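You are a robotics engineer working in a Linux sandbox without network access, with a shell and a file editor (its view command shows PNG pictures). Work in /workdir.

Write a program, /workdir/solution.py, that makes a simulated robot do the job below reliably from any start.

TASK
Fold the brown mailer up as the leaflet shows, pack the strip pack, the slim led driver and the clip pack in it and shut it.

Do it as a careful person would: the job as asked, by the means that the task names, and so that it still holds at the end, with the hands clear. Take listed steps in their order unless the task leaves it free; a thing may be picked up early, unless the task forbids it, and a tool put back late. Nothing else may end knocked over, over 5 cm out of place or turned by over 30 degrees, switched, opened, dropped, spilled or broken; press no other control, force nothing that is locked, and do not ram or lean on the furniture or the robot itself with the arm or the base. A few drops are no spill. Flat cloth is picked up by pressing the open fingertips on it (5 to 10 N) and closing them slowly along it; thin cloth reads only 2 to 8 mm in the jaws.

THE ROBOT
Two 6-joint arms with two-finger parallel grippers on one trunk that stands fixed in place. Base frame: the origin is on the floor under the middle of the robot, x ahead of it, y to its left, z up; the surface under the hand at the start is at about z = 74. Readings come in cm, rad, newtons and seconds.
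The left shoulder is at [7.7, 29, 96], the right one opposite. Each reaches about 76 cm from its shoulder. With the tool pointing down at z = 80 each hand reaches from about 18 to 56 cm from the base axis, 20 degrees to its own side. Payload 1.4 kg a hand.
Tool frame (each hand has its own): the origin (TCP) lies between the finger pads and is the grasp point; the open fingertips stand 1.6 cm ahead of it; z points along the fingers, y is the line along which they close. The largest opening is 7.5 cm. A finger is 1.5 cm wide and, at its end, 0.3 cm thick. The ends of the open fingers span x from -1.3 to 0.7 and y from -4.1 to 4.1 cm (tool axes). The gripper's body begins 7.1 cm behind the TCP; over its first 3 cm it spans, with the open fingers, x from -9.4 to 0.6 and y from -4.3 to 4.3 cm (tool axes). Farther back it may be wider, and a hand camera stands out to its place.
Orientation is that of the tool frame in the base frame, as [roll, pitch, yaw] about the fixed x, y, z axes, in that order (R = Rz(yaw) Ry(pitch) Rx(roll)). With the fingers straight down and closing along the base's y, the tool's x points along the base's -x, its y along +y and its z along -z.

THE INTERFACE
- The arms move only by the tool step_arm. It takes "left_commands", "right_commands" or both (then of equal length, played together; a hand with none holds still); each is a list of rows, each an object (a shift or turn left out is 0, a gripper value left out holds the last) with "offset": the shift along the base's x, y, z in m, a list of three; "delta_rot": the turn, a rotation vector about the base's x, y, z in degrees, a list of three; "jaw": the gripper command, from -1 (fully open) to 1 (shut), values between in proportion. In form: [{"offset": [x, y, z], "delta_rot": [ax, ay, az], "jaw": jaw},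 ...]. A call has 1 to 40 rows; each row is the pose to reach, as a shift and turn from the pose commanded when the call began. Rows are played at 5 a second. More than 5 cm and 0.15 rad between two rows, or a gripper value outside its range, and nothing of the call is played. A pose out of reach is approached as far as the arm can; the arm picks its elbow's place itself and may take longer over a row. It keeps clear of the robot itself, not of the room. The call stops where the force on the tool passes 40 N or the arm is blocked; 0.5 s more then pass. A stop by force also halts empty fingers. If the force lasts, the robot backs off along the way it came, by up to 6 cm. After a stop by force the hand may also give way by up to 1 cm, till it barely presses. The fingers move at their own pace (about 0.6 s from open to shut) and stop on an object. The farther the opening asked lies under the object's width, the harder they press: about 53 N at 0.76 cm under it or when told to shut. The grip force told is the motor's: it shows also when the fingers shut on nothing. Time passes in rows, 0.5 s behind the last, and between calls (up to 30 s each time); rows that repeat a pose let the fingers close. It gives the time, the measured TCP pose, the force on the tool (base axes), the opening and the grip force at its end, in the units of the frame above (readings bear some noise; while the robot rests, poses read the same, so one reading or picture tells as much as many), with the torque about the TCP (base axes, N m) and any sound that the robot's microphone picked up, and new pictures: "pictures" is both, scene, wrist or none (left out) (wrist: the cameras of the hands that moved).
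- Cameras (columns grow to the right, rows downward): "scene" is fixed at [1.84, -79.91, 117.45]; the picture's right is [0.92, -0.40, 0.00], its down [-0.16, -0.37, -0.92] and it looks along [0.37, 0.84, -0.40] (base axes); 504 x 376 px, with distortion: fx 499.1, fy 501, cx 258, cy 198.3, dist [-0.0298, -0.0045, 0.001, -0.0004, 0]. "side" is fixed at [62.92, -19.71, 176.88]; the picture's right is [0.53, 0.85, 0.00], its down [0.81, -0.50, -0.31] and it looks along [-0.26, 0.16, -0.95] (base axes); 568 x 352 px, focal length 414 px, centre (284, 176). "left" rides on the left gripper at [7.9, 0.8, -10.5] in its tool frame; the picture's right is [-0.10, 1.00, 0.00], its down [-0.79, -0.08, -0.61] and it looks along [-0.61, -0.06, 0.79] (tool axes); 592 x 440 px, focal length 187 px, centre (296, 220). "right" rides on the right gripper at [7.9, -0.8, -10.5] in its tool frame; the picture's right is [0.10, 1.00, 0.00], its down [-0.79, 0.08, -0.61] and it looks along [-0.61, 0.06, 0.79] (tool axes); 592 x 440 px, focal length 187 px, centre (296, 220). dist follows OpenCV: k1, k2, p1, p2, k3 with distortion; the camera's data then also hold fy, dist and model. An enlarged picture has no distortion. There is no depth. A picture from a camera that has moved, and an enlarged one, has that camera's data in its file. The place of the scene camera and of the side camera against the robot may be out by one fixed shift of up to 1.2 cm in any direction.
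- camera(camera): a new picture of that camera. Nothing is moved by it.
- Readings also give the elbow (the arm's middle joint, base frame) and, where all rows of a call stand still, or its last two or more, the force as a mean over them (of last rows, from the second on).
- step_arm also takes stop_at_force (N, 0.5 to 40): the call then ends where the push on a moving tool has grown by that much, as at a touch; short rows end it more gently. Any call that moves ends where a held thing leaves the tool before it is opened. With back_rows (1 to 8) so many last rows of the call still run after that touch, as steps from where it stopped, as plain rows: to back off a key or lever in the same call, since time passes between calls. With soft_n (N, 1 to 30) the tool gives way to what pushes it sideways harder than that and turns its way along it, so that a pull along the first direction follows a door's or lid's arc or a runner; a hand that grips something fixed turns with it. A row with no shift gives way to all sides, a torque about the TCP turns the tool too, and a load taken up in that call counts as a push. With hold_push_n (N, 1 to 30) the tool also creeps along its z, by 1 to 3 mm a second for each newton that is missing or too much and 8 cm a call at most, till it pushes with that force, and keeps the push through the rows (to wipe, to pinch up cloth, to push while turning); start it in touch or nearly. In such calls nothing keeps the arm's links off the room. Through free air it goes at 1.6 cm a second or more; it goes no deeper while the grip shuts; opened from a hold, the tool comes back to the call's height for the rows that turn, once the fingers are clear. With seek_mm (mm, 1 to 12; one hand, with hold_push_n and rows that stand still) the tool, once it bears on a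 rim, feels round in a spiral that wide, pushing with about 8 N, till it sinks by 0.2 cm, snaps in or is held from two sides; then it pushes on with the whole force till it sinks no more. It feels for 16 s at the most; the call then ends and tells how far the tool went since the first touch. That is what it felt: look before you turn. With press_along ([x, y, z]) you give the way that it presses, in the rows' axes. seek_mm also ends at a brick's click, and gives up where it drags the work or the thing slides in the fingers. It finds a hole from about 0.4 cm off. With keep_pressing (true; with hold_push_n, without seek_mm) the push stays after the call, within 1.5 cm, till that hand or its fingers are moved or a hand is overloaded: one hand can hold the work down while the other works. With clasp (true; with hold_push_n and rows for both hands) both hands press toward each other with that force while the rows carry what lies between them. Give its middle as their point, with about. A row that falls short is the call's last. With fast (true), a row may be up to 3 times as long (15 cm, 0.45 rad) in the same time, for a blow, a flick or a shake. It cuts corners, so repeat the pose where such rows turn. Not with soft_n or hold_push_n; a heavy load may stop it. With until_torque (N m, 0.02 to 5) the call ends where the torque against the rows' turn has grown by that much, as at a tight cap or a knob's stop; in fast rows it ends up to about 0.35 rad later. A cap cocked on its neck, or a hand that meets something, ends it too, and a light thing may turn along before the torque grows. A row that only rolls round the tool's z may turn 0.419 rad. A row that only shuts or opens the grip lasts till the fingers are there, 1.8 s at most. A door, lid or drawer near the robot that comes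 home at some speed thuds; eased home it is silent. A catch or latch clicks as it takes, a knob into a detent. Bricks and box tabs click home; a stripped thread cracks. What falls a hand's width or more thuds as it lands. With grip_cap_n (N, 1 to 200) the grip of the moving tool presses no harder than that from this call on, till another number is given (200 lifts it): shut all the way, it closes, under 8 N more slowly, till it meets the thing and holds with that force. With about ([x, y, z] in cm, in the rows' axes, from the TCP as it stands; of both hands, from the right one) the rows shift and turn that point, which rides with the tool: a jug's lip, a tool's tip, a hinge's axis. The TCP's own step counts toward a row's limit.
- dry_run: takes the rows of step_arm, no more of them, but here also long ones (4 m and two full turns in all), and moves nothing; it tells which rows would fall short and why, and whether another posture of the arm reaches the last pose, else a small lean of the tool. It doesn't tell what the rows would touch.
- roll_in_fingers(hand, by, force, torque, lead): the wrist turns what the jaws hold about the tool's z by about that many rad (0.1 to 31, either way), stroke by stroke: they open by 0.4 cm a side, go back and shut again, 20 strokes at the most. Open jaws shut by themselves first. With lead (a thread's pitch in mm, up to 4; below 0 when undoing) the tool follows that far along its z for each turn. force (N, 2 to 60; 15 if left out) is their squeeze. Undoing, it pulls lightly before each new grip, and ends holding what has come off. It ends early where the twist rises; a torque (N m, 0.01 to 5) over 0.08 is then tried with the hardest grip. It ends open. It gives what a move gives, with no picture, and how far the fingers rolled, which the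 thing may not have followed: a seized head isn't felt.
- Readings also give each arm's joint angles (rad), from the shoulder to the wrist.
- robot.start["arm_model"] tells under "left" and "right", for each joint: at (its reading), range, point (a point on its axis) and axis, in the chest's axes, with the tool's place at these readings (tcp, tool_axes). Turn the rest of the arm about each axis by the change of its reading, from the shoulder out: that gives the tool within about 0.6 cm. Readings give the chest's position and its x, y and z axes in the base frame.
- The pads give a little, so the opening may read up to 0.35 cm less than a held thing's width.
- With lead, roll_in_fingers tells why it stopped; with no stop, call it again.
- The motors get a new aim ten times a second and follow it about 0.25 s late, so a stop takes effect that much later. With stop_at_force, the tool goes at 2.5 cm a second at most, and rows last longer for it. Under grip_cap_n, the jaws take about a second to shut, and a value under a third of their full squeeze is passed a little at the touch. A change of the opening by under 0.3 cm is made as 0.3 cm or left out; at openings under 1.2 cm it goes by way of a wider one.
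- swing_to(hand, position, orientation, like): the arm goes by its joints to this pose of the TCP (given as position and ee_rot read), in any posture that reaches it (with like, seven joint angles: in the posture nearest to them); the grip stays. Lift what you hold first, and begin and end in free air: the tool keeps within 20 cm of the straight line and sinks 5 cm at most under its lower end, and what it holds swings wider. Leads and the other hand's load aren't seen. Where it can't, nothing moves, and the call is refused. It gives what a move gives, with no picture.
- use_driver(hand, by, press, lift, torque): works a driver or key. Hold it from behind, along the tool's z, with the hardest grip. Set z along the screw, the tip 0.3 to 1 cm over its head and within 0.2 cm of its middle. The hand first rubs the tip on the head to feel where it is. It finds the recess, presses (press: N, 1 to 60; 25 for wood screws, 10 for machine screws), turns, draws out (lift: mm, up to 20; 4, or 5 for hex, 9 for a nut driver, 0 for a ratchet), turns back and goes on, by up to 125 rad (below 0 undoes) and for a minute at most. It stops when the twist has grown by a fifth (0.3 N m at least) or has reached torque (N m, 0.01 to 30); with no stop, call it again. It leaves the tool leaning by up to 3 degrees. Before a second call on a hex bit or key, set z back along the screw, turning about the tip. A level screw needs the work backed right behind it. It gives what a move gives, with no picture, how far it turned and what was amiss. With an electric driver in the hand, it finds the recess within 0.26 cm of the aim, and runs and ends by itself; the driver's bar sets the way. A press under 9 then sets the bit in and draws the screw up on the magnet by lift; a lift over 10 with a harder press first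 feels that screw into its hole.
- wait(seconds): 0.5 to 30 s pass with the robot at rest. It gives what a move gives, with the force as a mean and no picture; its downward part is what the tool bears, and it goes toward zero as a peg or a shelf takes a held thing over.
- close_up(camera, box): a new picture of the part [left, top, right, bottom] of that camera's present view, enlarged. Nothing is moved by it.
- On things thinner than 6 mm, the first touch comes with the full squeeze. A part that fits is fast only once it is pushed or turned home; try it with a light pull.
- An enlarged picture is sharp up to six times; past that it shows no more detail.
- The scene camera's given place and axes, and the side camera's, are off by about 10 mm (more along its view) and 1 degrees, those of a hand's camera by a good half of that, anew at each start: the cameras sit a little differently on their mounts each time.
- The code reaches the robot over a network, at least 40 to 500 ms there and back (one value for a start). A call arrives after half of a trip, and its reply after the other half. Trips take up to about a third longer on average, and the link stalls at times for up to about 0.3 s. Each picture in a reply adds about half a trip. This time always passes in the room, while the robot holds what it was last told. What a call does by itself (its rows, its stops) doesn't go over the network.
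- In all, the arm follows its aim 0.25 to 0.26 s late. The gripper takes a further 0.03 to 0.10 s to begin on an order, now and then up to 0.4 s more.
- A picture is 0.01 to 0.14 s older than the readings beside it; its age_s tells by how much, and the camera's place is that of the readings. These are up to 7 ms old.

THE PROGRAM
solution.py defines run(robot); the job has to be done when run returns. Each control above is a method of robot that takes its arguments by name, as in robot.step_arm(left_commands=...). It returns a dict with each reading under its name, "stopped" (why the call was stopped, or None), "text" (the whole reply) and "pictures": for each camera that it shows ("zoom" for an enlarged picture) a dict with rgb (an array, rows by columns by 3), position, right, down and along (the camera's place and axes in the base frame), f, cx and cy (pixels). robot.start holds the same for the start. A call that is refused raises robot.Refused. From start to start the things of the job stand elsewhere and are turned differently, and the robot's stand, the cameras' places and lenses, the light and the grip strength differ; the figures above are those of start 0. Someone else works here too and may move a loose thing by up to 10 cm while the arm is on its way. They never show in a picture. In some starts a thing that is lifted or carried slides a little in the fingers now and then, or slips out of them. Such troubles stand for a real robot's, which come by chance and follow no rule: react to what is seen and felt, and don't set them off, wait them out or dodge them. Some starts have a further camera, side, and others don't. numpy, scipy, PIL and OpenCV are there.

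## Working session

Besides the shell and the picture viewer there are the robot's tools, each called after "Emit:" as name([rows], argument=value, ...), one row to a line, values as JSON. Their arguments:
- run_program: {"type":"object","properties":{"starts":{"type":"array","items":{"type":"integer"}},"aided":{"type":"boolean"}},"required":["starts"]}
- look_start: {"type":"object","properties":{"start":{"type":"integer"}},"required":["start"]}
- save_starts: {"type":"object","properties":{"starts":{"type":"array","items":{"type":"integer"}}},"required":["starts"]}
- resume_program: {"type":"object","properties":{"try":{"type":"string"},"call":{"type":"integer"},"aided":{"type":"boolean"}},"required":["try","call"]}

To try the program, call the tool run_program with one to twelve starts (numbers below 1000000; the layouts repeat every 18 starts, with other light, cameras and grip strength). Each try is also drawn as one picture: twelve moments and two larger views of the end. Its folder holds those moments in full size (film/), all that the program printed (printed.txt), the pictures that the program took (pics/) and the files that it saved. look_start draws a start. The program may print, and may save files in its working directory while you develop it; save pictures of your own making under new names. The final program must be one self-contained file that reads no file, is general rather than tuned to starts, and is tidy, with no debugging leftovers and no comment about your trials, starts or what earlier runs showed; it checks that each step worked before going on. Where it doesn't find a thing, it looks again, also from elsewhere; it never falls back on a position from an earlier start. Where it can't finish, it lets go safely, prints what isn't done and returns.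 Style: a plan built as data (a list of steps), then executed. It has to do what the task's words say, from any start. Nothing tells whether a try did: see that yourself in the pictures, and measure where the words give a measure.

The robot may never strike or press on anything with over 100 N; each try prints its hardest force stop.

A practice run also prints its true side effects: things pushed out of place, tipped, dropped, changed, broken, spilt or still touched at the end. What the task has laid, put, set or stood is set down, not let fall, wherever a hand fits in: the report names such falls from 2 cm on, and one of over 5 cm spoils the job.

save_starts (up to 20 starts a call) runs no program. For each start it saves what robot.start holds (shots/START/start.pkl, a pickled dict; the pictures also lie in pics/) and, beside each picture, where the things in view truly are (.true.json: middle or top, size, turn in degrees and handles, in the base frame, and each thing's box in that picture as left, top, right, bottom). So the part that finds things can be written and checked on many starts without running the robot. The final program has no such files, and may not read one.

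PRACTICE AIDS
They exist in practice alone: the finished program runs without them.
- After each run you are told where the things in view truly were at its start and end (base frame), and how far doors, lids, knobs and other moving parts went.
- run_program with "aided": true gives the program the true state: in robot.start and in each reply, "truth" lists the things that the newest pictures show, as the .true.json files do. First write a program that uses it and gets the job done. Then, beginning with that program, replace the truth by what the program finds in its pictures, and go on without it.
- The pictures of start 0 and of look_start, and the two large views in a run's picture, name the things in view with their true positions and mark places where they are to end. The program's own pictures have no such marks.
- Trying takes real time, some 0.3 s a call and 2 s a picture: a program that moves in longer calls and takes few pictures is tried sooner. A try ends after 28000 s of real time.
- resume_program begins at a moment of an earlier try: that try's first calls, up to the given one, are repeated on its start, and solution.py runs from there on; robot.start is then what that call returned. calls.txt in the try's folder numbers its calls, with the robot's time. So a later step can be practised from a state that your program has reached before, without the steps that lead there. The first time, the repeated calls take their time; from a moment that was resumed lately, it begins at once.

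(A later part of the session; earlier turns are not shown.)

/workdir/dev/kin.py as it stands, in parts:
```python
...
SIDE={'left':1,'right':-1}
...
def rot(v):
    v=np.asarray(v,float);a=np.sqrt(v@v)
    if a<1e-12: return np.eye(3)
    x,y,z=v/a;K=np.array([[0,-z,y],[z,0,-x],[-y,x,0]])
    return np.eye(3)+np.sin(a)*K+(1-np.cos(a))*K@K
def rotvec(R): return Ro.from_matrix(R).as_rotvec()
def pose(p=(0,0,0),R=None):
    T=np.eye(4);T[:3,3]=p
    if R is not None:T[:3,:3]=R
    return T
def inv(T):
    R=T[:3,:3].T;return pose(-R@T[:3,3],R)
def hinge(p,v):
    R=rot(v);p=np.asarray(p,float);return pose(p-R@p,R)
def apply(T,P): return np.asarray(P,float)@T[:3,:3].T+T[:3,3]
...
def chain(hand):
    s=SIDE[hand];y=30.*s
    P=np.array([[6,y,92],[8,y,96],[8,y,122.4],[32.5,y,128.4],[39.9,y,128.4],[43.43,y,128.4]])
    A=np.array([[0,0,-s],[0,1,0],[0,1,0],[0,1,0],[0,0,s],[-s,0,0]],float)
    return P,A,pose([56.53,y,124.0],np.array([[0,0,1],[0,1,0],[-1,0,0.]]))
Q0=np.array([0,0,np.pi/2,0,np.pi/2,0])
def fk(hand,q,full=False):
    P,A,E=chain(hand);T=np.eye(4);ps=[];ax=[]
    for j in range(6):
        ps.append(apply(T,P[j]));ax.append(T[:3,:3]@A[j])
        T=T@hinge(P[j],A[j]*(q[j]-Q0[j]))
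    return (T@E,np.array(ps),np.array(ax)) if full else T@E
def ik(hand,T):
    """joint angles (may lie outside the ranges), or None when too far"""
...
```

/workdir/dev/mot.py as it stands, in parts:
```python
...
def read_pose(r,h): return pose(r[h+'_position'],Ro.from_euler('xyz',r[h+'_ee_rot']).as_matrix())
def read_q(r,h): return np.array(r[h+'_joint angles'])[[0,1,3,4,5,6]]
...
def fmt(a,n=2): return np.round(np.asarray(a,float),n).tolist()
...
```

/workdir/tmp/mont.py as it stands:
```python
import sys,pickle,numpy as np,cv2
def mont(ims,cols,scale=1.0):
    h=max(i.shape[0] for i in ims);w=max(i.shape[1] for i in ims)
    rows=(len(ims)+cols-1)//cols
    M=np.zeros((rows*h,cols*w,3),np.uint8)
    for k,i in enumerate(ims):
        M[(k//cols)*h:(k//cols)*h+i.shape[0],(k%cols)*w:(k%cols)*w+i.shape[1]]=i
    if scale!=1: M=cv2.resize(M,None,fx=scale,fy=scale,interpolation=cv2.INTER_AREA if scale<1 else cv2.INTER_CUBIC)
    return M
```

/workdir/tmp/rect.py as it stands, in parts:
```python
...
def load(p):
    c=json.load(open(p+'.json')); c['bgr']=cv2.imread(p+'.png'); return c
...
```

View /workdir/tmp/a.png

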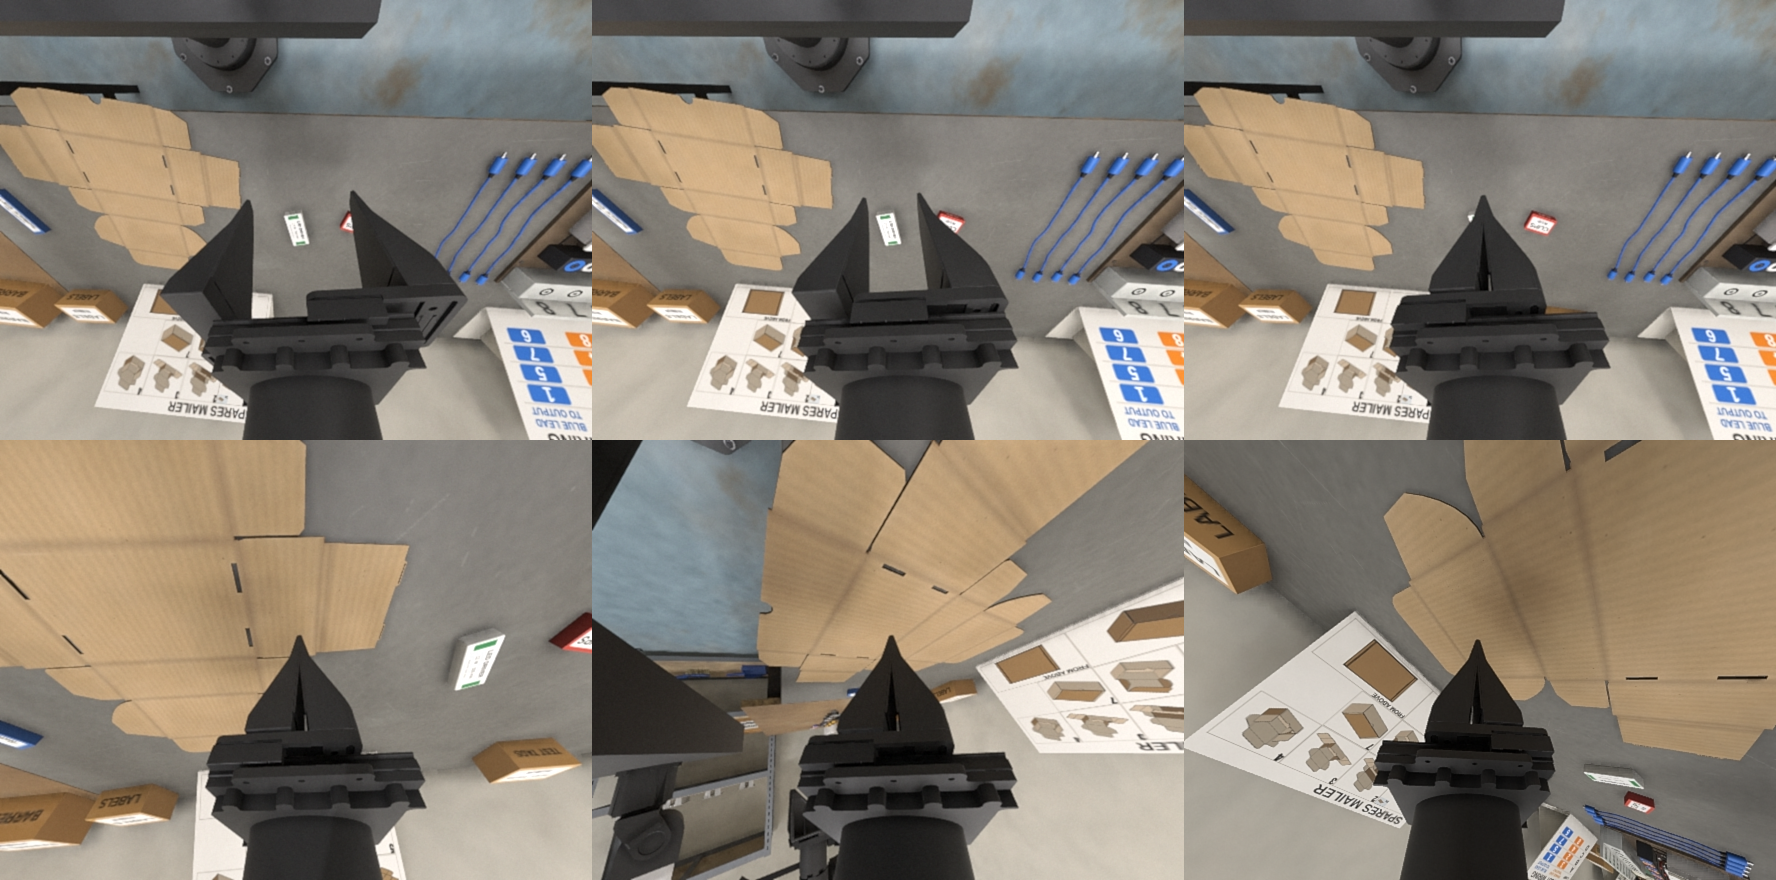

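```bash
cd /workdir; cat > dev/card.py <<'E'
import numpy as np, cv2
from kin import *
TH=0.27
def _mirror(poly,su,sv): return [(su*u,sv*v) for u,v in poly]
def _both(half): return half+[(u,-v) for u,v in half[::-1]]
def build():
    """name -> (parent, hinge point, hinge axis, outline) in the flat blank's frame"""
    P={'base':(None,None,None,[(5.9,9.84),(-5.9,9.84),(-5.9,-9.84),(5.9,-9.84)])}
    P['front']=('base',(-5.9,0),(0,1),_both([(-11.6,0.01),(-11.73,.5),(-12.1,.9),(-12.65,1.05),(-12.65,9.6),(-5.9,9.6)]))
    P['back']=('base',(5.9,0),(0,-1),_both([(12.7,9.6),(5.9,9.6)]))
    P['lid']=('back',(12.66,0),(0,-1),_both([(24.2,8.8),(12.66,8.8)]))
    P['tuck']=('lid',(24.15,0),(0,-1),_both([(30.3,6.1),(30.13,6.95),(29.65,7.65),(28.95,8.13),(28.1,8.3),(24.15,8.3)]))
    ear=[(6.3,9.49),(6.3,14.7),(6.65,15.05),(10.9,15.05),(12.25,12.6),(12.45,9.49)]
    wing=[(13.05,8.7),(13.15,9.7),(13.55,10.7),(14.2,11.65),(15.15,12.65),(16.4,13.6),(17.9,14.55),(21.55,14.55),(23.55,8.7)]
    for h,s in SIDE.items():
        P[h+' front ear']=('front',(0,s*9.49),(s,0),_mirror(ear,-1,s))
        P[h+' back ear']=('back',(0,s*9.49),(s,0),_mirror(ear,1,s))
        P[h+' wing']=('lid',(0,s*8.7),(s,0),_mirror(wing,1,s))
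        P[h+' outer']=('base',(0,s*9.84),(s,0),_mirror([(6.08,9.84),(6.08,16.62),(-6.08,16.62),(-6.08,9.84)],1,s))
        P[h+' top']=(h+' outer',(0,s*16.53),(s,0),_mirror([(5.68,16.53),(5.66,17.21),(-5.66,17.21),(-5.68,16.53)],1,s))
        P[h+' inner']=(h+' top',(0,s*17.21),(s,0),_mirror([(5.66,17.21),(5.33,23.83),(-5.33,23.83),(-5.66,17.21)],1,s))
    return P
PANELS=build();NAMES=list(PANELS);IDX={n:i for i,n in enumerate(NAMES)}
SLOTS=[[(a*1.92,s*9.02),(a*4.36,s*9.02),(a*4.36,s*9.46),(a*1.92,s*9.46)] for a in(1,-1) for s in(1,-1)]
def frames(B,ang):
    """pose of every panel; B is the base's (mid-plane), ang in degrees by name"""
    F={}
    for n,(par,p,a,_) in PANELS.items():
        F[n]=B if par is None else F[par]@hinge([*p,0],np.array([*a,0.])*np.radians(ang.get(n,0)))
    return F
def inside(poly,uv):
    poly=np.asarray(poly);a=poly[:,None];b=np.roll(poly,-1,0)[:,None];x,y=uv[None,:,0],uv[None,:,1]
    cross=(a[...,1]>y)!=(b[...,1]>y)
    with np.errstate(all='ignore'): xs=a[...,0]+(y-a[...,1])*(b[...,0]-a[...,0])/(b[...,1]-a[...,1])
    return (cross&(x<xs)).sum(0)%2==1
def samples(gap=0.5):
    """points on the outlines: panel, place, outward normal, and whether the edge is a cut (1) or a crease (0)"""
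    out=[]
    def walk(i,poly,sign):
        poly=np.array(poly,float);area=np.sum(poly[:,0]*np.roll(poly[:,1],-1)-poly[:,1]*np.roll(poly[:,0],-1))
        for a,b in zip(poly,np.roll(poly,-1,0)):
            L=np.linalg.norm(b-a);t=(b-a)/L;nrm=sign*np.sign(area)*np.array([t[1],-t[0]]);k=int(round(L/gap))
            for j in range(k): out.append([i,*(a+(b-a)*(j+.5)/k),*nrm,1 if sign>0 else 2])
    for n in NAMES: walk(IDX[n],PANELS[n][3],1)
    for s in SLOTS: walk(0,s,-1)
    S=np.array(out);probe=S[:,1:3]+0.06*S[:,3:5]
    for n in NAMES:
        S[inside(PANELS[n][3],probe)&(S[:,0]!=IDX[n])&(S[:,5]==1),5]=0
    return S
S=samples()
class View:
    def __init__(s,pic):
        s.rgb=pic['rgb'];s.T=pose(pic['position'],np.stack([pic['right'],pic['down'],pic['along']],1))
        u,_,v=np.linalg.svd(s.T[:3,:3]);s.T[:3,:3]=u@v
        s.f=np.array([pic['f'],pic.get('fy',pic['f'])]);s.c=np.array([pic['cx'],pic['cy']])-.5;s.dist=np.array(pic.get('dist',np.zeros(5)),float)
        im=s.rgb.astype(np.float32);s.lum=im.mean(2)
        s.warm=im[...,0]-im[...,2];s.hue=s.warm/(s.lum+8)
    def pix(s,P,T=None):
        d=apply(inv(s.T if T is None else T),P);z=np.maximum(d[...,2:],.5);x=d[...,:2]/z
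        if s.dist.any():
            k1,k2,p1,p2,_=s.dist;r=np.minimum((x*x).sum(-1,keepdims=True),2);a,b=x[...,:1],x[...,1:]
            x=x*(1+k1*r+k2*r*r)+np.concatenate([2*p1*a*b+p2*(r+2*a*a),p1*(r+2*b*b)+2*p2*a*b],-1)
        return x*s.f+s.c
    def get(s,im,px):
        px=px.astype(np.float32);sh=px.shape[:-1];px=px.reshape(-1,sh[-1],2) if len(sh)>1 else px[None]
        return cv2.remap(im,px[...,0],px[...,1],cv2.INTER_LINEAR,borderValue=np.nan).reshape(sh)
def twist(x): return pose(x[:3],rot(x[3:6]))
def fit_flat(v,B,T,reach=(25,16,10,6,4,3,3),dbg=False):
    """true camera pose from the flat blank's outline"""
    E=S[S[:,5]>0];gapedge=(np.abs(np.abs(E[:,1])-6.2)<.25)&(np.abs(E[:,2])<15.1)&(np.abs(E[:,2])>9.4)&(E[:,5]==1)
    E=E[~gapedge]
    P=apply(B,np.c_[E[:,1:3],np.full(len(E),TH/2)]);Tn=np.c_[-E[:,4],E[:,3],0*E[:,0]]@B[:3,:3].T;Nn=np.c_[E[:,3:5],0*E[:,0]]@B[:3,:3].T
    x=np.zeros(6);prior=1/np.array([2,2,2,.1,.1,.1])
    for R in reach:
        C=T@twist(x);p=v.pix(P,C);t=v.pix(P+.05*Tn,C)-p;t/=np.linalg.norm(t,axis=1,keepdims=True)+1e-9
        n=np.c_[t[:,1],-t[:,0]];o=((v.pix(P+.05*Nn,C)-p)*n).sum(1);n*=np.sign(o)[:,None]
        k=np.arange(-R-3,R+3.01,.5);q=p[:,None]+k[None,:,None]*n[:,None]
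        w=v.get(v.warm,q);l=v.get(v.lum,q);h=v.get(v.hue,q)
        g=w[:,4:-8]-w[:,8:-4];kk=k[6:-6]
        ok=(h[:,:-12]>.33)&(h[:,12:]<h[:,:-12]-.17)&(l[:,12:]>.33*l[:,:-12])
        slot=E[:,5]==2;ok[slot]=(h[slot,:-12]>.33)&(R<=4)&(np.abs(o[slot,None])*20*.44>3)
        g=np.where(ok&np.isfinite(g),g,0);sc=g*np.exp(-.5*(kk/R)**2);j=np.clip(sc.argmax(1),1,len(kk)-2);i=np.arange(len(j))
        a,b,c=g[i,j-1],g[i,j],g[i,j+1];d=kk[j]+.5*np.clip(.5*(a-c)/np.minimum(a-2*b+c,-1e-6),-.5,.5)
        use=(b>12)&(apply(inv(C),P)[:,2]>2)
        tgt=(p*n).sum(1)+d;Pu,nu,tu=P[use],n[use],tgt[use]
        f=lambda y:(v.pix(Pu,T@twist(y))*nu).sum(1)-tu
        for it in range(3):
            r=f(x);J=np.stack([(f(x+1e-5*e)-r)/1e-5 for e in np.eye(6)],1);W=1/(1+(r/(R/5))**2)/(R/3)**2
            H=J.T@(J*W[:,None])+np.diag(prior**2);x=x-np.linalg.solve(H,J.T@(W*r)+prior**2*x)
    r=f(x);return T@twist(x),int((np.abs(r)<1).sum()),float(np.median(np.abs(r))),H,(np.nonzero(use)[0],r,E)
def draw(v,F,T=None,scale=1):
    im=cv2.resize(v.rgb[...,::-1],None,fx=scale,fy=scale,interpolation=cv2.INTER_CUBIC).copy()
    for n in NAMES:
        E=S[S[:,0]==IDX[n]];P=apply(F[n],np.c_[E[:,1:3],np.full(len(E),TH/2)])
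        for (x,y),z in zip((v.pix(P,T)+.5)*scale-.5,apply(inv(v.T if T is None else T),P)[:,2]):
            if z>1 and abs(x)<5000 and abs(y)<5000: cv2.circle(im,(int(round(x)),int(round(y))),1,(255,0,0),-1)
    return im
def true_base(s):
    import json,glob
    T={}
    for f in glob.glob(f'/workdir/shots/{s%18}/pics/*.true.json'):
        for t in json.load(open(f))['things']: T[t['name']]=t
    return base_from(T)
def base_from(T):
    ref={'front wall':(-5.9,0),'back wall':(5.9,0),'lid':(12.66,0)}
    for h,s in SIDE.items(): ref.update({h+' outer wall':(0,s*9.84),h+' wall top':(0,s*16.53),h+' inner wall':(0,s*17.21),h+' front ear':(-9.32,s*9.49),h+' back ear':(9.32,s*9.49)})
    A=[(0,0)];Q=[T['brown mailer']['centre'][:2]]
    for k,p in ref.items():
        if 'brown mailer '+k in T: A.append(p);Q.append(T['brown mailer '+k]['pivot'][:2])
    A=np.array(A)@[1,1j];Q=np.array(Q)@[1,1j];a=np.angle(np.sum((Q-Q.mean())*np.conj(A-A.mean())));c=Q.mean()-A.mean()*np.exp(1j*a)
    return pose([c.real,c.imag,74+TH/2],rot([0,0,a]))
E
cat > tmp/cal1.py <<'E'
import sys;sys.path.insert(0,'/workdir/tmp');sys.path.insert(0,'/workdir/dev')
from mont import *
from mot import *
from card import *
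import time
out={}
for s in (2,10,15):
    st,D=pickle.load(open(f'runs/006_start{s}/data.pkl','rb'));B=true_base(s);ims=[];out[s]=[]
    for k,(h,r,pic) in enumerate(D):
        v=View(pic);t=time.time()
        C,n,med,H,res=fit_flat(v,B,v.T,reach=(40,30,20,12,8,6,4,3,3))
        d=inv(v.T)@C
        if s==10: print(k,h,n,round(med,2),fmt(d[:3,3]),fmt(np.degrees(rotvec(d[:3,:3])),1),fmt(np.sqrt(np.diag(np.linalg.inv(H)))[:3],3),round(time.time()-t,2))
        ims.append(draw(v,frames(B,{}),C));out[s].append((h,r,v.T,C,n,med,H))
    if s==10: cv2.imwrite('tmp/a.png',mont(ims[2:11],3))
pickle.dump(out,open('tmp/cal1.pkl','wb'))
E
python3 tmp/cal1.py
```

```text
0 left 268 0.2 [-0.92, 1.3, 0.19] [2.6, 0.7, -7.3] [0.076, 0.114, 0.122] 0.02
1 left 297 0.16 [-0.91, 1.3, 0.16] [2.6, 0.8, -7.4] [0.076, 0.113, 0.113] 0.02
2 left 296 0.16 [-0.9, 1.27, 0.21] [2.6, 0.7, -7.3] [0.076, 0.113, 0.113] 0.02
3 left 155 0.23 [-1.4, 1.76, 0.77] [3.3, 6.1, -3.5] [0.035, 0.065, 0.037] 0.02
4 left 262 0.12 [-0.75, -0.33, -1.13] [2.2, 1.0, -8.7] [0.035, 0.035, 0.019] 0.02
5 left 193 0.24 [0.07, 0.85, 0.03] [4.8, 2.3, -5.2] [0.035, 0.034, 0.029] 0.02
6 left 271 0.15 [0.32, -0.2, -0.63] [4.8, 1.4, -5.1] [0.041, 0.039, 0.018] 0.02
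7 left 181 0.17 [-0.18, -0.37, -0.06] [3.7, 0.2, -5.8] [0.039, 0.06, 0.036] 0.03
8 left 198 0.17 [-0.13, 1.61, 1.02] [3.4, 6.4, -2.9] [0.044, 0.052, 0.028] 0.02
9 left 277 0.18 [-0.49, -0.67, -1.14] [3.3, 0.4, -7.3] [0.03, 0.033, 0.017] 0.02
10 left 228 0.19 [0.11, 0.84, -0.06] [4.9, 3.7, -4.6] [0.073, 0.048, 0.031] 0.04
11 left 238 0.17 [-0.34, 1.13, 0.86] [4.0, 4.7, -2.8] [0.046, 0.057, 0.036] 0.02
12 left 300 0.17 [-1.23, 2.23, 0.8] [2.0, 7.6, -4.1] [0.047, 0.055, 0.017] 0.02
13 left 271 0.21 [-0.77, 2.24, 0.31] [3.2, 6.9, -5.0] [0.037, 0.041, 0.02] 0.02
14 left 199 0.2 [-1.07, 1.37, 1.24] [2.1, 6.2, -1.9] [0.106, 0.118, 0.05] 0.02
15 left 233 0.13 [-0.89, -0.73, -0.81] [2.3, -0.1, -7.9] [0.031, 0.039, 0.023] 0.02
16 left 259 0.16 [-0.77, 0.87, -0.82] [2.2, 2.2, -8.7] [0.045, 0.046, 0.036] 0.02
17 left 237 0.18 [-0.59, -0.71, -0.69] [2.8, -0.2, -7.3] [0.034, 0.036, 0.014] 0.02
18 left 261 0.18 [-0.86, 1.93, 0.15] [4.2, 5.7, -4.9] [0.043, 0.036, 0.021] 0.02
19 left 238 0.17 [-0.33, 1.0, -0.64] [3.8, 2.6, -7.6] [0.058, 0.06, 0.036] 0.02
20 left 183 0.18 [-0.46, -0.77, -0.38] [3.2, -0.5, -6.6] [0.028, 0.047, 0.018] 0.02
21 left 198 0.2 [0.0, 1.01, -0.45] [5.0, 3.8, -6.0] [0.049, 0.038, 0.024] 0.02
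22 left 256 0.2 [-0.29, 0.87, -0.41] [4.1, 2.2, -7.1] [0.04, 0.047, 0.03] 0.02
23 left 259 0.23 [0.38, 0.19, -0.46] [5.0, 2.3, -5.0] [0.032, 0.034, 0.012] 0.02
24 left 151 0.14 [-0.79, 1.5, 0.47] [4.3, 5.5, -4.7] [0.083, 0.082, 0.058] 0.02
25 right 263 0.13 [0.63, -0.48, -1.98] [-2.1, -2.9, -0.2] [0.084, 0.121, 0.102] 0.02
26 right 304 0.12 [0.61, -0.49, -1.96] [-2.1, -2.9, -0.1] [0.081, 0.115, 0.088] 0.02
27 right 305 0.12 [0.66, -0.52, -1.94] [-2.2, -2.8, -0.3] [0.08, 0.115, 0.088] 0.02
28 right 192 0.24 [0.94, -0.72, -1.49] [-3.2, -1.6, 0.8] [0.041, 0.029, 0.018] 0.02
29 right 280 0.15 [1.25, -0.24, -1.59] [-1.3, -2.8, -1.3] [0.028, 0.03, 0.019] 0.02
30 right 202 0.17 [1.57, 0.37, -1.77] [-1.4, -3.3, -0.0] [0.034, 0.051, 0.019] 0.02
31 right 270 0.13 [1.49, 0.29, -1.92] [-1.8, -3.0, -0.0] [0.031, 0.027, 0.012] 0.02
32 right 200 0.12 [0.65, -0.27, -2.14] [-2.9, -0.3, 1.6] [0.054, 0.044, 0.036] 0.02
33 right 267 0.14 [0.44, -0.73, -1.8] [-2.9, -0.7, -0.1] [0.057, 0.054, 0.04] 0.02
34 right 187 0.12 [0.59, -0.68, -1.83] [-2.5, -1.0, -0.8] [0.034, 0.033, 0.03] 0.02
35 right 236 0.17 [1.52, 0.11, -1.43] [-1.3, -3.7, -0.1] [0.031, 0.037, 0.014] 0.02
36 right 204 0.18 [1.37, -0.43, -1.66] [-2.1, -1.7, -0.8] [0.077, 0.045, 0.03] 0.02
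37 right 199 0.15 [0.83, -0.59, -1.88] [-3.0, -1.1, 0.6] [0.027, 0.027, 0.014] 0.02
38 right 231 0.18 [0.66, -0.67, -1.97] [-2.9, -0.2, 0.8] [0.047, 0.045, 0.021] 0.02
39 right 204 0.14 [0.23, -0.79, -1.72] [-2.9, -0.3, 0.1] [0.063, 0.055, 0.031] 0.02
40 right 301 0.14 [1.2, 0.08, -1.92] [-1.6, -2.9, -0.8] [0.033, 0.048, 0.022] 0.03
41 right 254 0.14 [1.27, -0.48, -1.45] [-2.5, -2.8, -0.3] [0.026, 0.033, 0.011] 0.03
42 right 289 0.13 [0.91, -0.04, -1.69] [0.3, -2.2, -1.9] [0.042, 0.041, 0.026] 0.02
43 right 265 0.2 [1.24, -0.69, -1.59] [-3.0, -1.8, 0.4] [0.027, 0.031, 0.011] 0.02
44 right 259 0.16 [1.17, -0.75, -1.34] [-2.4, -1.8, -0.8] [0.044, 0.051, 0.022] 0.02
45 right 181 0.17 [0.94, -0.85, -1.57] [-3.4, -0.7, 1.8] [0.035, 0.033, 0.018] 0.02
46 right 253 0.14 [1.36, -0.14, -1.25] [-1.2, -3.4, -0.9] [0.037, 0.039, 0.018] 0.02
47 right 163 0.1 [1.33, 0.25, -1.44] [-0.3, -2.5, -1.5] [0.145, 0.071, 0.072] 0.02
48 right 265 0.16 [1.39, -0.11, -1.34] [-1.3, -3.0, -1.2] [0.034, 0.032, 0.018] 0.02
49 right 204 0.2 [0.04, -0.78, -1.61] [-2.6, 0.8, 1.6] [0.032, 0.041, 0.016] 0.02
```

View /workdir/tmp/a.png

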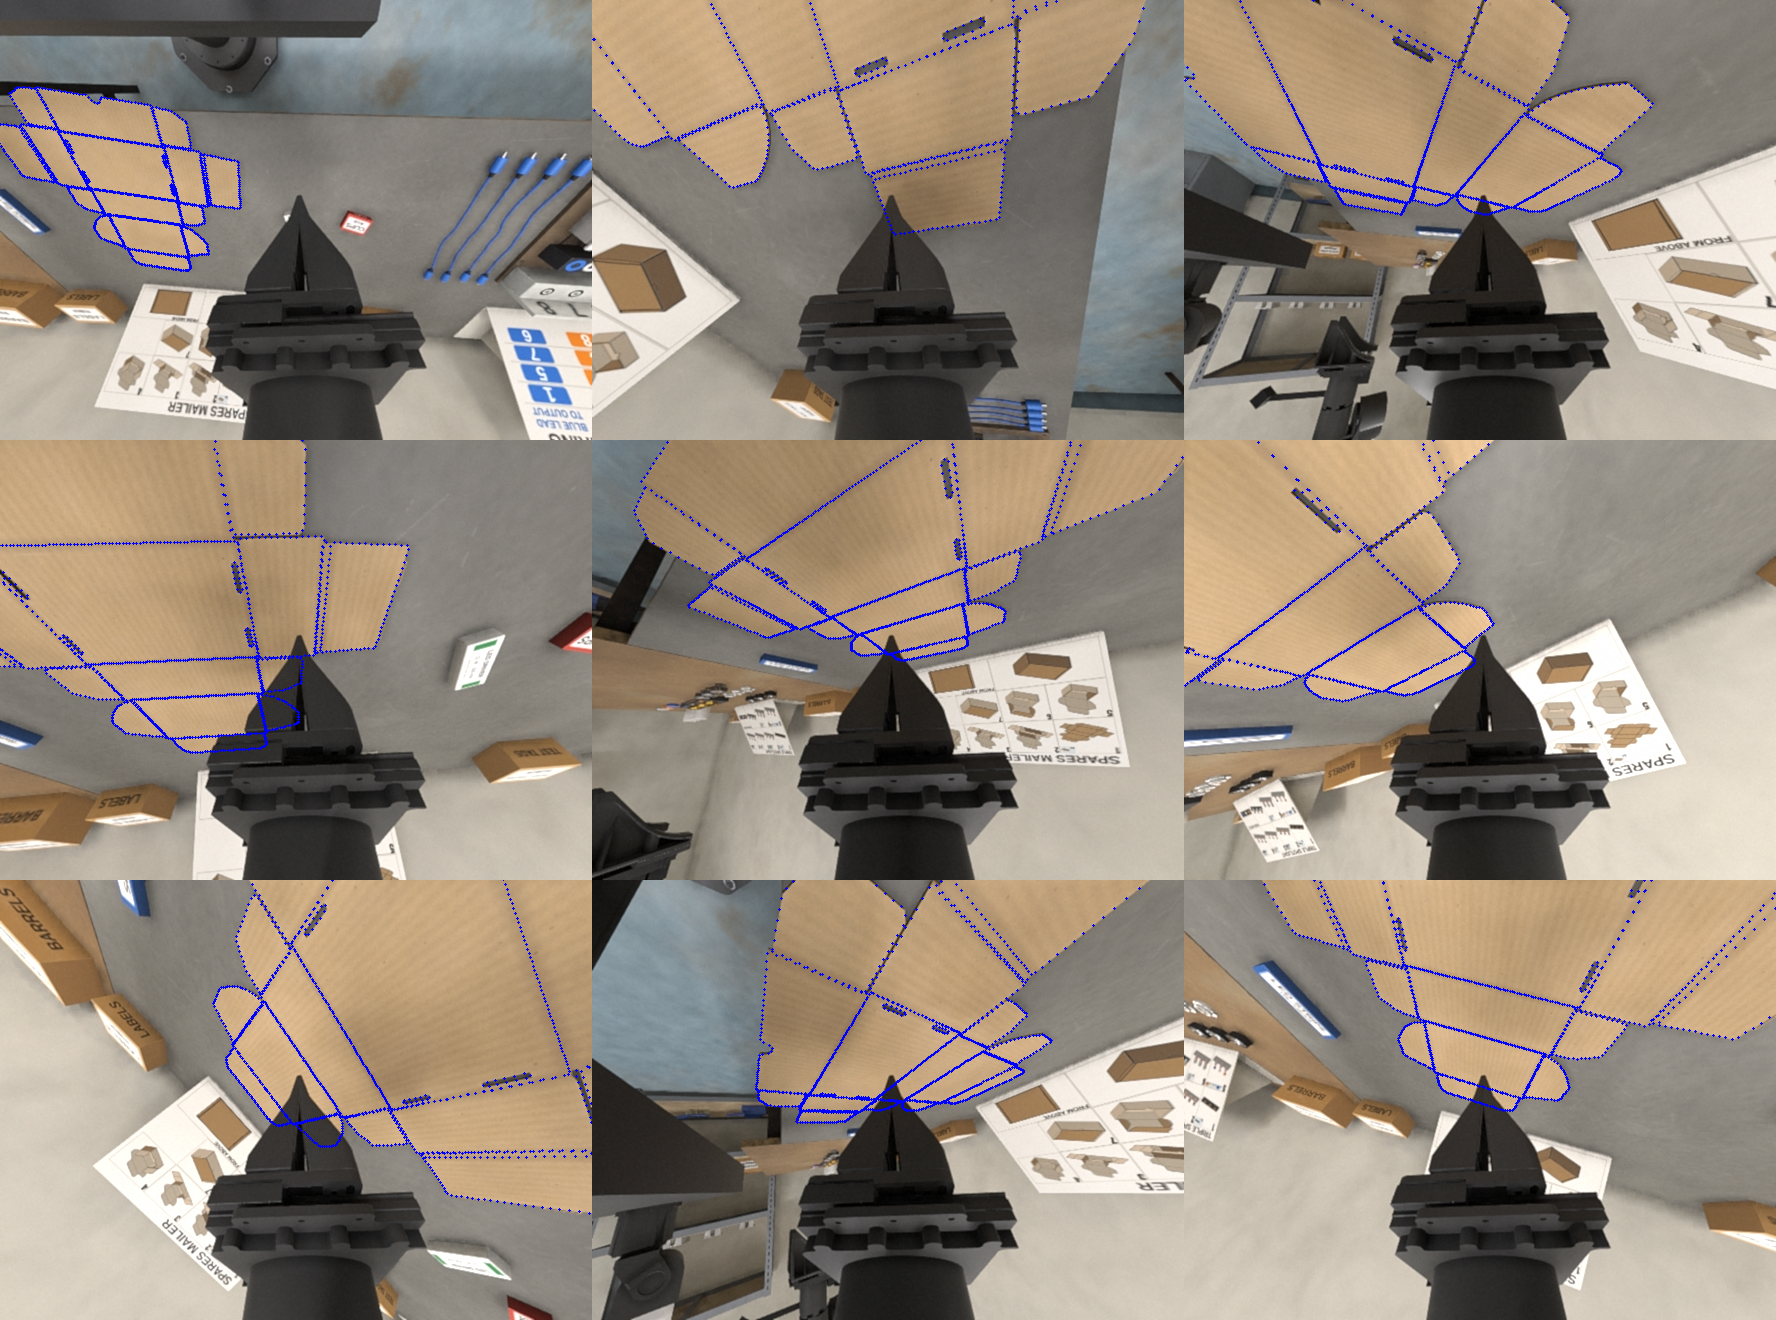

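```bash
cd /workdir; cat > tmp/cal2.py <<'E'
import sys;sys.path.insert(0,'/workdir/tmp');sys.path.insert(0,'/workdir/dev')
from mot import *
from card import *
from scipy.optimize import least_squares
np.set_printoptions(precision=2,suppress=True,linewidth=200)
out=pickle.load(open('tmp/cal1.pkl','rb'))
def grav(h,q):
    T,P,A=fk(h,q,True)
    ms=[(1.4,(P[1]+P[2])/2,2),(1.0,(P[2]+P[3])/2,3),(.45,P[4],4),(.4,apply(T,[-4.4,0,-16.6]),5),(.7,apply(T,[-4,0,-9]),6)]
    return np.array([sum(m*np.cross(c-P[j],[0,0,-9.81])@A[j]/100 for m,c,k in ms if j<k) for j in range(6)])
for s,L in out.items():
  for h in SIDE:
    D=[d for d in L if d[0]==h and d[4]>120 and d[5]<.35][2:]
    qs=[read_q(d[1],h) for d in D];qi=[ik(h,read_pose(d[1],h)) for d in D]
    X0=inv(read_pose(D[0][1],h))@D[0][2]
    G=[grav(h,q) for q in qi]
    Xs=[inv(read_pose(d[1],h))@d[2] for d in D]
    if s==2 and h=='left': print(np.std([x[:3,3] for x in Xs],0),np.abs(np.array(qs)-qi).max(0)*1000,np.mean(G,0),np.std(G,0))
    def model(x,q,g,mode):
        dq=x[:6].copy()
        if mode>=1: dq+=x[12:18]*g
        if mode>=2: dq+=x[18:24]*np.tanh(g/.05)
        T=fk(h,q+dq)
        if mode>=3: T=twist(x[24:30])@T
        return T@X0@twist(x[6:12])
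    for mode in (0,1,2):
        def res(x,pr=True):
            r=[]
            for d,q,g in zip(D,qi,G):
                M=model(x,q,g,mode);e=inv(M)@d[3];tip=apply(inv(X0),[0,0,1.6])
                r+=[*(apply(e,tip)-tip)/.1,*rotvec(e[:3,:3])/.005]
            return np.r_[r,x/np.r_[[.05]*6,[.6]*3,[.015]*3,[.02]*6,[.01]*6,[.5]*3,[.01]*3]] if pr else np.array(r).reshape(-1,6)*([.1]*3+[.005*57.3]*3)
        x=least_squares(res,np.zeros(30)).x;r=res(x,False)
        print(s,h,len(D),mode,'rms',r.std(0),'dq',np.degrees(x[:6]),'cam',x[6:9],np.degrees(x[9:12]),*(['c',np.degrees(x[13:18])] if mode else []),*(['b',np.degrees(x[19:24])] if mode>1 else []))
E
python3 tmp/cal2.py
```

```text
[0.02 0.02 0.02] [1.79 2.7  2.84 2.37 2.71 3.03] [ 0.    8.35  4.94  0.52  0.07 -0.  ] [0.   2.16 0.35 0.32 0.12 0.01]
2 left 23 0 rms [0.16 0.19 0.09 0.23 0.25 0.15] dq [-0.06  1.03 -1.34  1.91  0.88 -1.34] cam [ 0.25 -0.04 -0.31] [0.4  0.07 0.07]
2 left 23 1 rms [0.16 0.14 0.09 0.27 0.19 0.17] dq [-0.06  1.33 -1.54  1.87  0.86 -1.34] cam [ 0.25 -0.12 -0.26] [0.4  0.03 0.03] c [-0.04  0.01  0.57  0.93 -0.25]
2 left 23 2 rms [0.16 0.14 0.09 0.26 0.18 0.17] dq [-0.06  1.3  -1.53  1.76  0.86 -1.36] cam [ 0.25 -0.12 -0.26] [0.41 0.02 0.03] c [-0.05  0.02  0.52  0.92 -0.08] b [ 0.05 -0.06  0.12  0.01 -0.39]
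2 right 23 0 rms [0.37 0.43 0.2  0.84 0.5  0.27] dq [-1.08  1.77 -2.38  3.59 -0.55 -3.92] cam [ 0.06 -0.33 -0.29] [ 0.46  0.03 -0.45]
2 right 23 1 rms [0.35 0.43 0.2  0.85 0.51 0.27] dq [-1.11  1.25 -1.72  3.75 -0.52 -3.96] cam [ 0.05 -0.45 -0.17] [ 0.42  0.07 -0.42] c [ 0.04 -0.18  0.69  0.06 -0.14]
2 right 23 2 rms [0.32 0.42 0.22 0.84 0.46 0.26] dq [-1.08  1.   -1.19  3.76 -0.52 -3.95] cam [ 0.05 -0.43 -0.16] [ 0.44  0.14 -0.36] c [ 0.05 -0.25  1.37 -2.23 -0.07] b [ 0.04 -0.05 -0.5   0.56 -0.34]
10 left 23 0 rms [0.28 0.29 0.25 0.48 0.49 0.31] dq [-2.28  1.96 -1.24  3.53 -2.62  3.75] cam [-0.34  0.77 -0.04] [ 0.44 -0.23 -0.4 ]
10 left 23 1 rms [0.27 0.24 0.22 0.58 0.45 0.3 ] dq [-2.28  2.16 -1.47  3.31 -2.52  3.73] cam [-0.32  0.66  0.05] [ 0.43 -0.31 -0.47] c [-0.04 -0.    1.1  -0.43 -0.39]
10 left 23 2 rms [0.26 0.21 0.19 0.54 0.45 0.34] dq [-2.29  2.3  -1.95  2.65 -2.54  3.69] cam [-0.33  0.66  0.04] [ 0.45 -0.35 -0.5 ] c [-0.06  0.11  0.62  1.99 -0.1 ] b [ 0.09 -0.08  0.98 -0.4  -0.48]
10 right 23 0 rms [0.17 0.16 0.17 0.29 0.31 0.35] dq [ 1.   -0.98  2.07 -3.23  2.19  2.21] cam [ 0.38  0.06 -2.04] [-0.31 -0.09 -0.  ]
10 right 23 1 rms [0.16 0.1  0.15 0.25 0.3  0.36] dq [ 0.98 -2.94  2.66 -3.18  2.06  2.2 ] cam [ 0.35 -0.02 -1.81] [-0.15 -0.14 -0.02] c [ 0.14 -0.05  0.24  1.07  0.32]
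10 right 23 2 rms [0.16 0.1  0.15 0.25 0.29 0.35] dq [ 0.99 -2.85  2.64 -3.13  2.07  2.25] cam [ 0.35 -0.03 -1.81] [-0.17 -0.13 -0.01] c [ 0.14 -0.08  0.42  0.82  0.11] b [-0.11  0.11 -0.09  0.05  0.54]
15 left 23 0 rms [0.34 0.34 0.32 0.47 0.32 0.33] dq [ 1.23 -1.88  3.32 -6.03 -0.57 -0.68] cam [-0.3  -0.16 -0.29] [-0.19 -0.73 -0.33]
15 left 23 1 rms [0.34 0.2  0.26 0.57 0.33 0.3 ] dq [ 1.2  -4.38  4.05 -5.46 -0.84 -0.71] cam [-0.29 -0.3   0.01] [-0.17 -0.51 -0.16] c [ 0.19 -0.06 -0.54  2.8   0.47]
15 left 23 2 rms [0.33 0.18 0.24 0.55 0.35 0.34] dq [ 1.22 -4.45  4.08 -5.25 -0.74 -0.66] cam [-0.28 -0.34  0.06] [-0.14 -0.5  -0.16] c [ 0.21 -0.1  -0.36 -1.88  0.13] b [-0.18  0.16 -0.22  0.78  0.63]
15 right 23 0 rms [0.46 0.42 0.33 0.37 0.46 0.42] dq [-0.62  2.23 -3.74  5.64  1.47 -0.77] cam [0.13 0.19 0.38] [ 0.83 -0.41 -0.48]
15 right 23 1 rms [0.41 0.26 0.31 0.57 0.5  0.37] dq [-0.59  4.34 -4.8   5.93  1.59 -0.8 ] cam [0.13 0.06 0.33] [ 0.51 -0.43 -0.5 ] c [-0.19  0.07  0.99 -1.34 -0.68]
15 right 23 2 rms [0.39 0.25 0.3  0.56 0.47 0.4 ] dq [-0.61  4.05 -4.56  5.91  1.55 -0.9 ] cam [0.13 0.06 0.36] [ 0.55 -0.4  -0.49] c [-0.18  0.07  0.6  -2.83 -0.25] b [ 0.16 -0.18  0.27  0.4  -1.19]
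```

```bash
cd /workdir; cat > tmp/cal3.py <<'E'
import sys;sys.path.insert(0,'/workdir/tmp');sys.path.insert(0,'/workdir/dev')
from mot import *
from card import *
from scipy.optimize import least_squares
np.set_printoptions(precision=2,suppress=True,linewidth=220)
out=pickle.load(open('tmp/cal1.pkl','rb'))
exec(open('tmp/cal2.py').read().split('for s,L')[0].split("rb'))")[1])
def fkg(h,q,g):
    P,A,E=chain(h);T=np.eye(4)
    for j in range(6):
        T=T@pose(P[j])@twist(g[j])@pose(-P[j])@hinge(P[j],A[j]*(q[j]-Q0[j]))
    return T@E
for s,L in out.items():
  for h in SIDE:
    D=[d for d in L if d[0]==h][2:]
    qi=np.array([ik(h,read_pose(d[1],h)) for d in D]);X0=inv(read_pose(D[0][1],h))@D[0][2]
    G=np.array([grav(h,q) for q in qi]);qm=qi.mean(0);dirs=np.r_[np.zeros((1,6)),np.tanh(np.diff(qi,axis=0)/.02)]
    for mode in ('scale','scale2','geom','dir','base'):
        def model(x,i):
            q=qi[i];dq=x[:6].copy();g=np.zeros((6,6))
            if mode[:5]=='scale': dq+=x[12:18]*(q-qm)
            if mode=='scale2': dq+=x[18:24]*(q-qm)**2
            if mode=='dir': dq+=x[12:18]*dirs[i]
            if mode=='geom': g=x[12:48].reshape(6,6)*([10,10,10,.3,.3,.3])
            if mode=='base': g[0]=x[12:18]*([10,10,10,.3,.3,.3])
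            return fkg(h,q+dq,g)@X0@twist(x[6:12])
        N={'scale':18,'scale2':24,'geom':48,'dir':18,'base':18}[mode]
        def res(x,pr=True):
            r=[]
            for i,d in enumerate(D):
                e=inv(model(x,i))@d[3];tip=apply(inv(X0),[0,0,1.6])
                r+=[*(apply(e,tip)-tip)/.1,*rotvec(e[:3,:3])/.005]
            return np.r_[r,x/np.r_[[.05]*6,[.6]*3,[.015]*3,[.05]*(N-12)]] if pr else np.array(r).reshape(-1,6)*([.1]*3+[.005*57.3]*3)
        x=least_squares(res,np.zeros(N),max_nfev=4).x;r=res(x,False)
        print(s,h,mode,'rms',r.std(0),'dq',np.degrees(x[:6]),'cam',x[6:9],np.degrees(x[12:24]) if mode!='geom' else '')
E
python3 tmp/cal3.py
```

```text
2 left scale rms [0.1  0.12 0.07 0.29 0.21 0.26] dq [-0.02  1.11 -1.59  2.15  0.98 -1.31] cam [ 0.25 -0.09 -0.31] [-0.82 -0.18  0.2  -0.29 -0.69  0.03]
2 left scale2 rms [0.1  0.11 0.06 0.29 0.21 0.26] dq [ 0.    1.09 -1.6   2.17  1.01 -1.28] cam [ 0.24 -0.09 -0.32] [-0.89 -0.2   0.22 -0.28 -0.75  0.05 -0.45  0.8  -0.14 -0.   -0.18 -0.04]
2 left geom rms [0.06 0.06 0.05 0.14 0.17 0.14] dq [ 0.4   0.22  0.28  1.39  0.61 -0.91] cam [ 0.27 -0.08 -0.42] 
2 left dir rms [0.14 0.15 0.09 0.22 0.24 0.16] dq [ 0.02  1.01 -1.38  1.99  0.9  -1.31] cam [ 0.28 -0.05 -0.29] [-0.17 -0.12 -0.07 -0.13 -0.03  0.03]
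2 left base rms [0.06 0.06 0.05 0.16 0.19 0.13] dq [ 0.16  0.38 -0.02  1.7   0.62 -1.02] cam [ 0.27  0.02 -0.54] [ 4.13 -0.7  -1.52  1.17 -1.74 -0.05]
2 right scale rms [0.29 0.43 0.18 0.84 0.5  0.42] dq [-1.04  1.89 -2.62  3.82 -0.46 -3.9 ] cam [ 0.07 -0.32 -0.3 ] [-1.25  0.57  0.33 -0.12 -0.2   0.09]
2 right scale2 rms [0.24 0.34 0.13 0.72 0.49 0.37] dq [-0.96  1.68 -2.79  3.43 -0.18 -3.92] cam [ 0.01 -0.32 -0.34] [-1.15  0.17 -0.15 -0.38 -0.18 -0.    0.57  1.17  1.43  1.11 -0.99  0.51]
2 right geom rms [0.22 0.42 0.11 0.82 0.38 0.21] dq [-0.2   1.03 -1.1   3.21 -0.67 -3.44] cam [-0.15 -0.44 -0.39] 
2 right dir rms [0.34 0.44 0.18 0.87 0.49 0.28] dq [-1.07  1.91 -2.43  3.55 -0.55 -3.92] cam [ 0.08 -0.28 -0.34] [-0.11 -0.07 -0.06 -0.1   0.12 -0.12]
2 right base rms [0.24 0.45 0.11 0.81 0.4  0.24] dq [-0.47  1.83 -0.98  3.1  -0.93 -3.39] cam [ 0.02 -0.48 -0.43] [ 4.88 -0.07  0.76 -0.93 -3.05 -0.14]
10 left scale rms [0.24 0.23 0.21 0.59 0.47 0.29] dq [-2.23  1.95 -1.46  3.86 -2.5   3.77] cam [-0.3   0.71 -0.  ] [-0.69 -0.88 -0.6  -1.3   0.03 -0.01]
10 left scale2 rms [0.24 0.22 0.2  0.56 0.49 0.3 ] dq [-2.21  2.02 -1.56  3.92 -2.5   3.74] cam [-0.3   0.73 -0.03] [-0.73 -1.03 -0.54 -1.07  0.07 -0.01 -0.17 -0.36  0.77 -0.84  0.35  0.06]
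10 left geom rms [0.05 0.04 0.05 0.14 0.16 0.12] dq [ 0.2   0.22  0.62  2.93 -2.04  5.32] cam [-0.34  0.41  0.  ] 
10 left dir rms [0.24 0.26 0.24 0.46 0.53 0.33] dq [-2.28  2.19 -1.32  3.52 -2.62  3.73] cam [-0.35  0.82 -0.09] [-0.16 -0.15 -0.11 -0.14  0.28  0.  ]
10 left base rms [0.06 0.05 0.06 0.17 0.21 0.11] dq [-0.14  0.47  0.17  3.56 -2.67  5.69] cam [-0.36  0.5  -0.11] [ 8.56  6.44 -1.41  1.75 -1.17  0.04]
10 right scale rms [0.12 0.08 0.15 0.25 0.34 0.35] dq [ 0.96 -1.7   2.4  -3.06  2.17  2.19] cam [ 0.33 -0.08 -1.79] [ 0.73  0.87 -0.16 -0.35 -0.36 -0.19]
10 right scale2 rms [0.11 0.07 0.13 0.29 0.33 0.34] dq [ 0.93 -1.71  2.46 -3.22  2.16  2.3 ] cam [ 0.34 -0.07 -1.76] [ 0.84  0.7  -0.3  -0.3  -0.31 -0.14  0.38 -1.22  0.46  0.39 -0.01 -0.41]
10 right geom rms [0.07 0.04 0.03 0.15 0.18 0.14] dq [ 0.29  0.5   0.03 -2.12  1.35  1.7 ] cam [ 0.22 -0.24 -1.32] 
10 right dir rms [0.16 0.15 0.18 0.3  0.31 0.34] dq [ 0.98 -1.14  2.18 -3.26  2.14  2.2 ] cam [ 0.37  0.04 -1.99] [-0.01  0.08 -0.03 -0.01 -0.11 -0.03]
10 right base rms [0.07 0.04 0.04 0.15 0.19 0.12] dq [ 0.34  0.51  0.51 -3.04  1.56  1.83] cam [ 0.23  0.13 -1.82] [-5.45  0.65  1.18 -1.35 -2.56  0.1 ]
15 left scale rms [0.19 0.12 0.22 0.53 0.51 0.36] dq [ 1.07 -3.19  3.94 -5.49 -0.85 -0.82] cam [-0.33 -0.44  0.22] [ 1.83  1.79  0.07  0.29 -0.84 -0.01]
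15 left scale2 rms [0.19 0.12 0.21 0.54 0.52 0.37] dq [ 1.06 -3.15  3.97 -5.6  -0.88 -0.82] cam [-0.34 -0.42  0.23] [ 1.78  1.81  0.03  0.3  -0.88  0.   -0.24 -1.14  0.35  0.16 -0.37 -0.03]
15 left geom rms [0.05 0.05 0.04 0.13 0.14 0.11] dq [ 0.06 -0.39 -0.7  -3.61 -1.14 -1.6 ] cam [-0.23 -0.07  0.18] 
15 left dir rms [0.29 0.31 0.29 0.51 0.35 0.3 ] dq [ 1.25 -2.17  3.44 -6.01 -0.57 -0.65] cam [-0.3  -0.22 -0.23] [ 0.1   0.21  0.17  0.26 -0.38 -0.06]
15 left base rms [0.06 0.05 0.04 0.16 0.16 0.1 ] dq [-0.39 -0.18 -0.28 -4.93 -1.6  -1.82] cam [-0.24 -0.18  0.33] [-12.66   0.71   1.17   1.86   0.59   0.12]
15 right scale rms [0.25 0.19 0.21 0.63 0.53 0.62] dq [-0.52  3.25 -4.54  6.09  1.57 -0.77] cam [0.18 0.25 0.17] [-2.23 -1.88 -0.02 -0.65  0.21  0.27]
15 right scale2 rms [0.23 0.17 0.19 0.66 0.49 0.62] dq [-0.51  3.23 -4.56  6.31  1.75 -1.05] cam [0.2  0.22 0.16] [-2.41 -1.58  0.22 -0.94  0.04  0.06 -0.55  1.42 -1.08 -0.48 -1.26  1.07]
15 right geom rms [0.05 0.03 0.04 0.19 0.16 0.15] dq [0.47 0.18 0.92 3.68 1.09 0.19] cam [0.21 0.14 0.05] 
15 right dir rms [0.4  0.31 0.32 0.44 0.58 0.4 ] dq [-0.64  2.68 -3.85  5.59  1.45 -0.8 ] cam [0.17 0.32 0.28] [-0.26 -0.38 -0.06 -0.17  0.22 -0.08]
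15 right base rms [0.05 0.04 0.04 0.19 0.19 0.14] dq [0.6  0.14 0.72 4.58 1.43 0.25] cam [ 0.22  0.22 -0.04] [13.    0.3  -2.39  0.24 -1.97  0.18]
```

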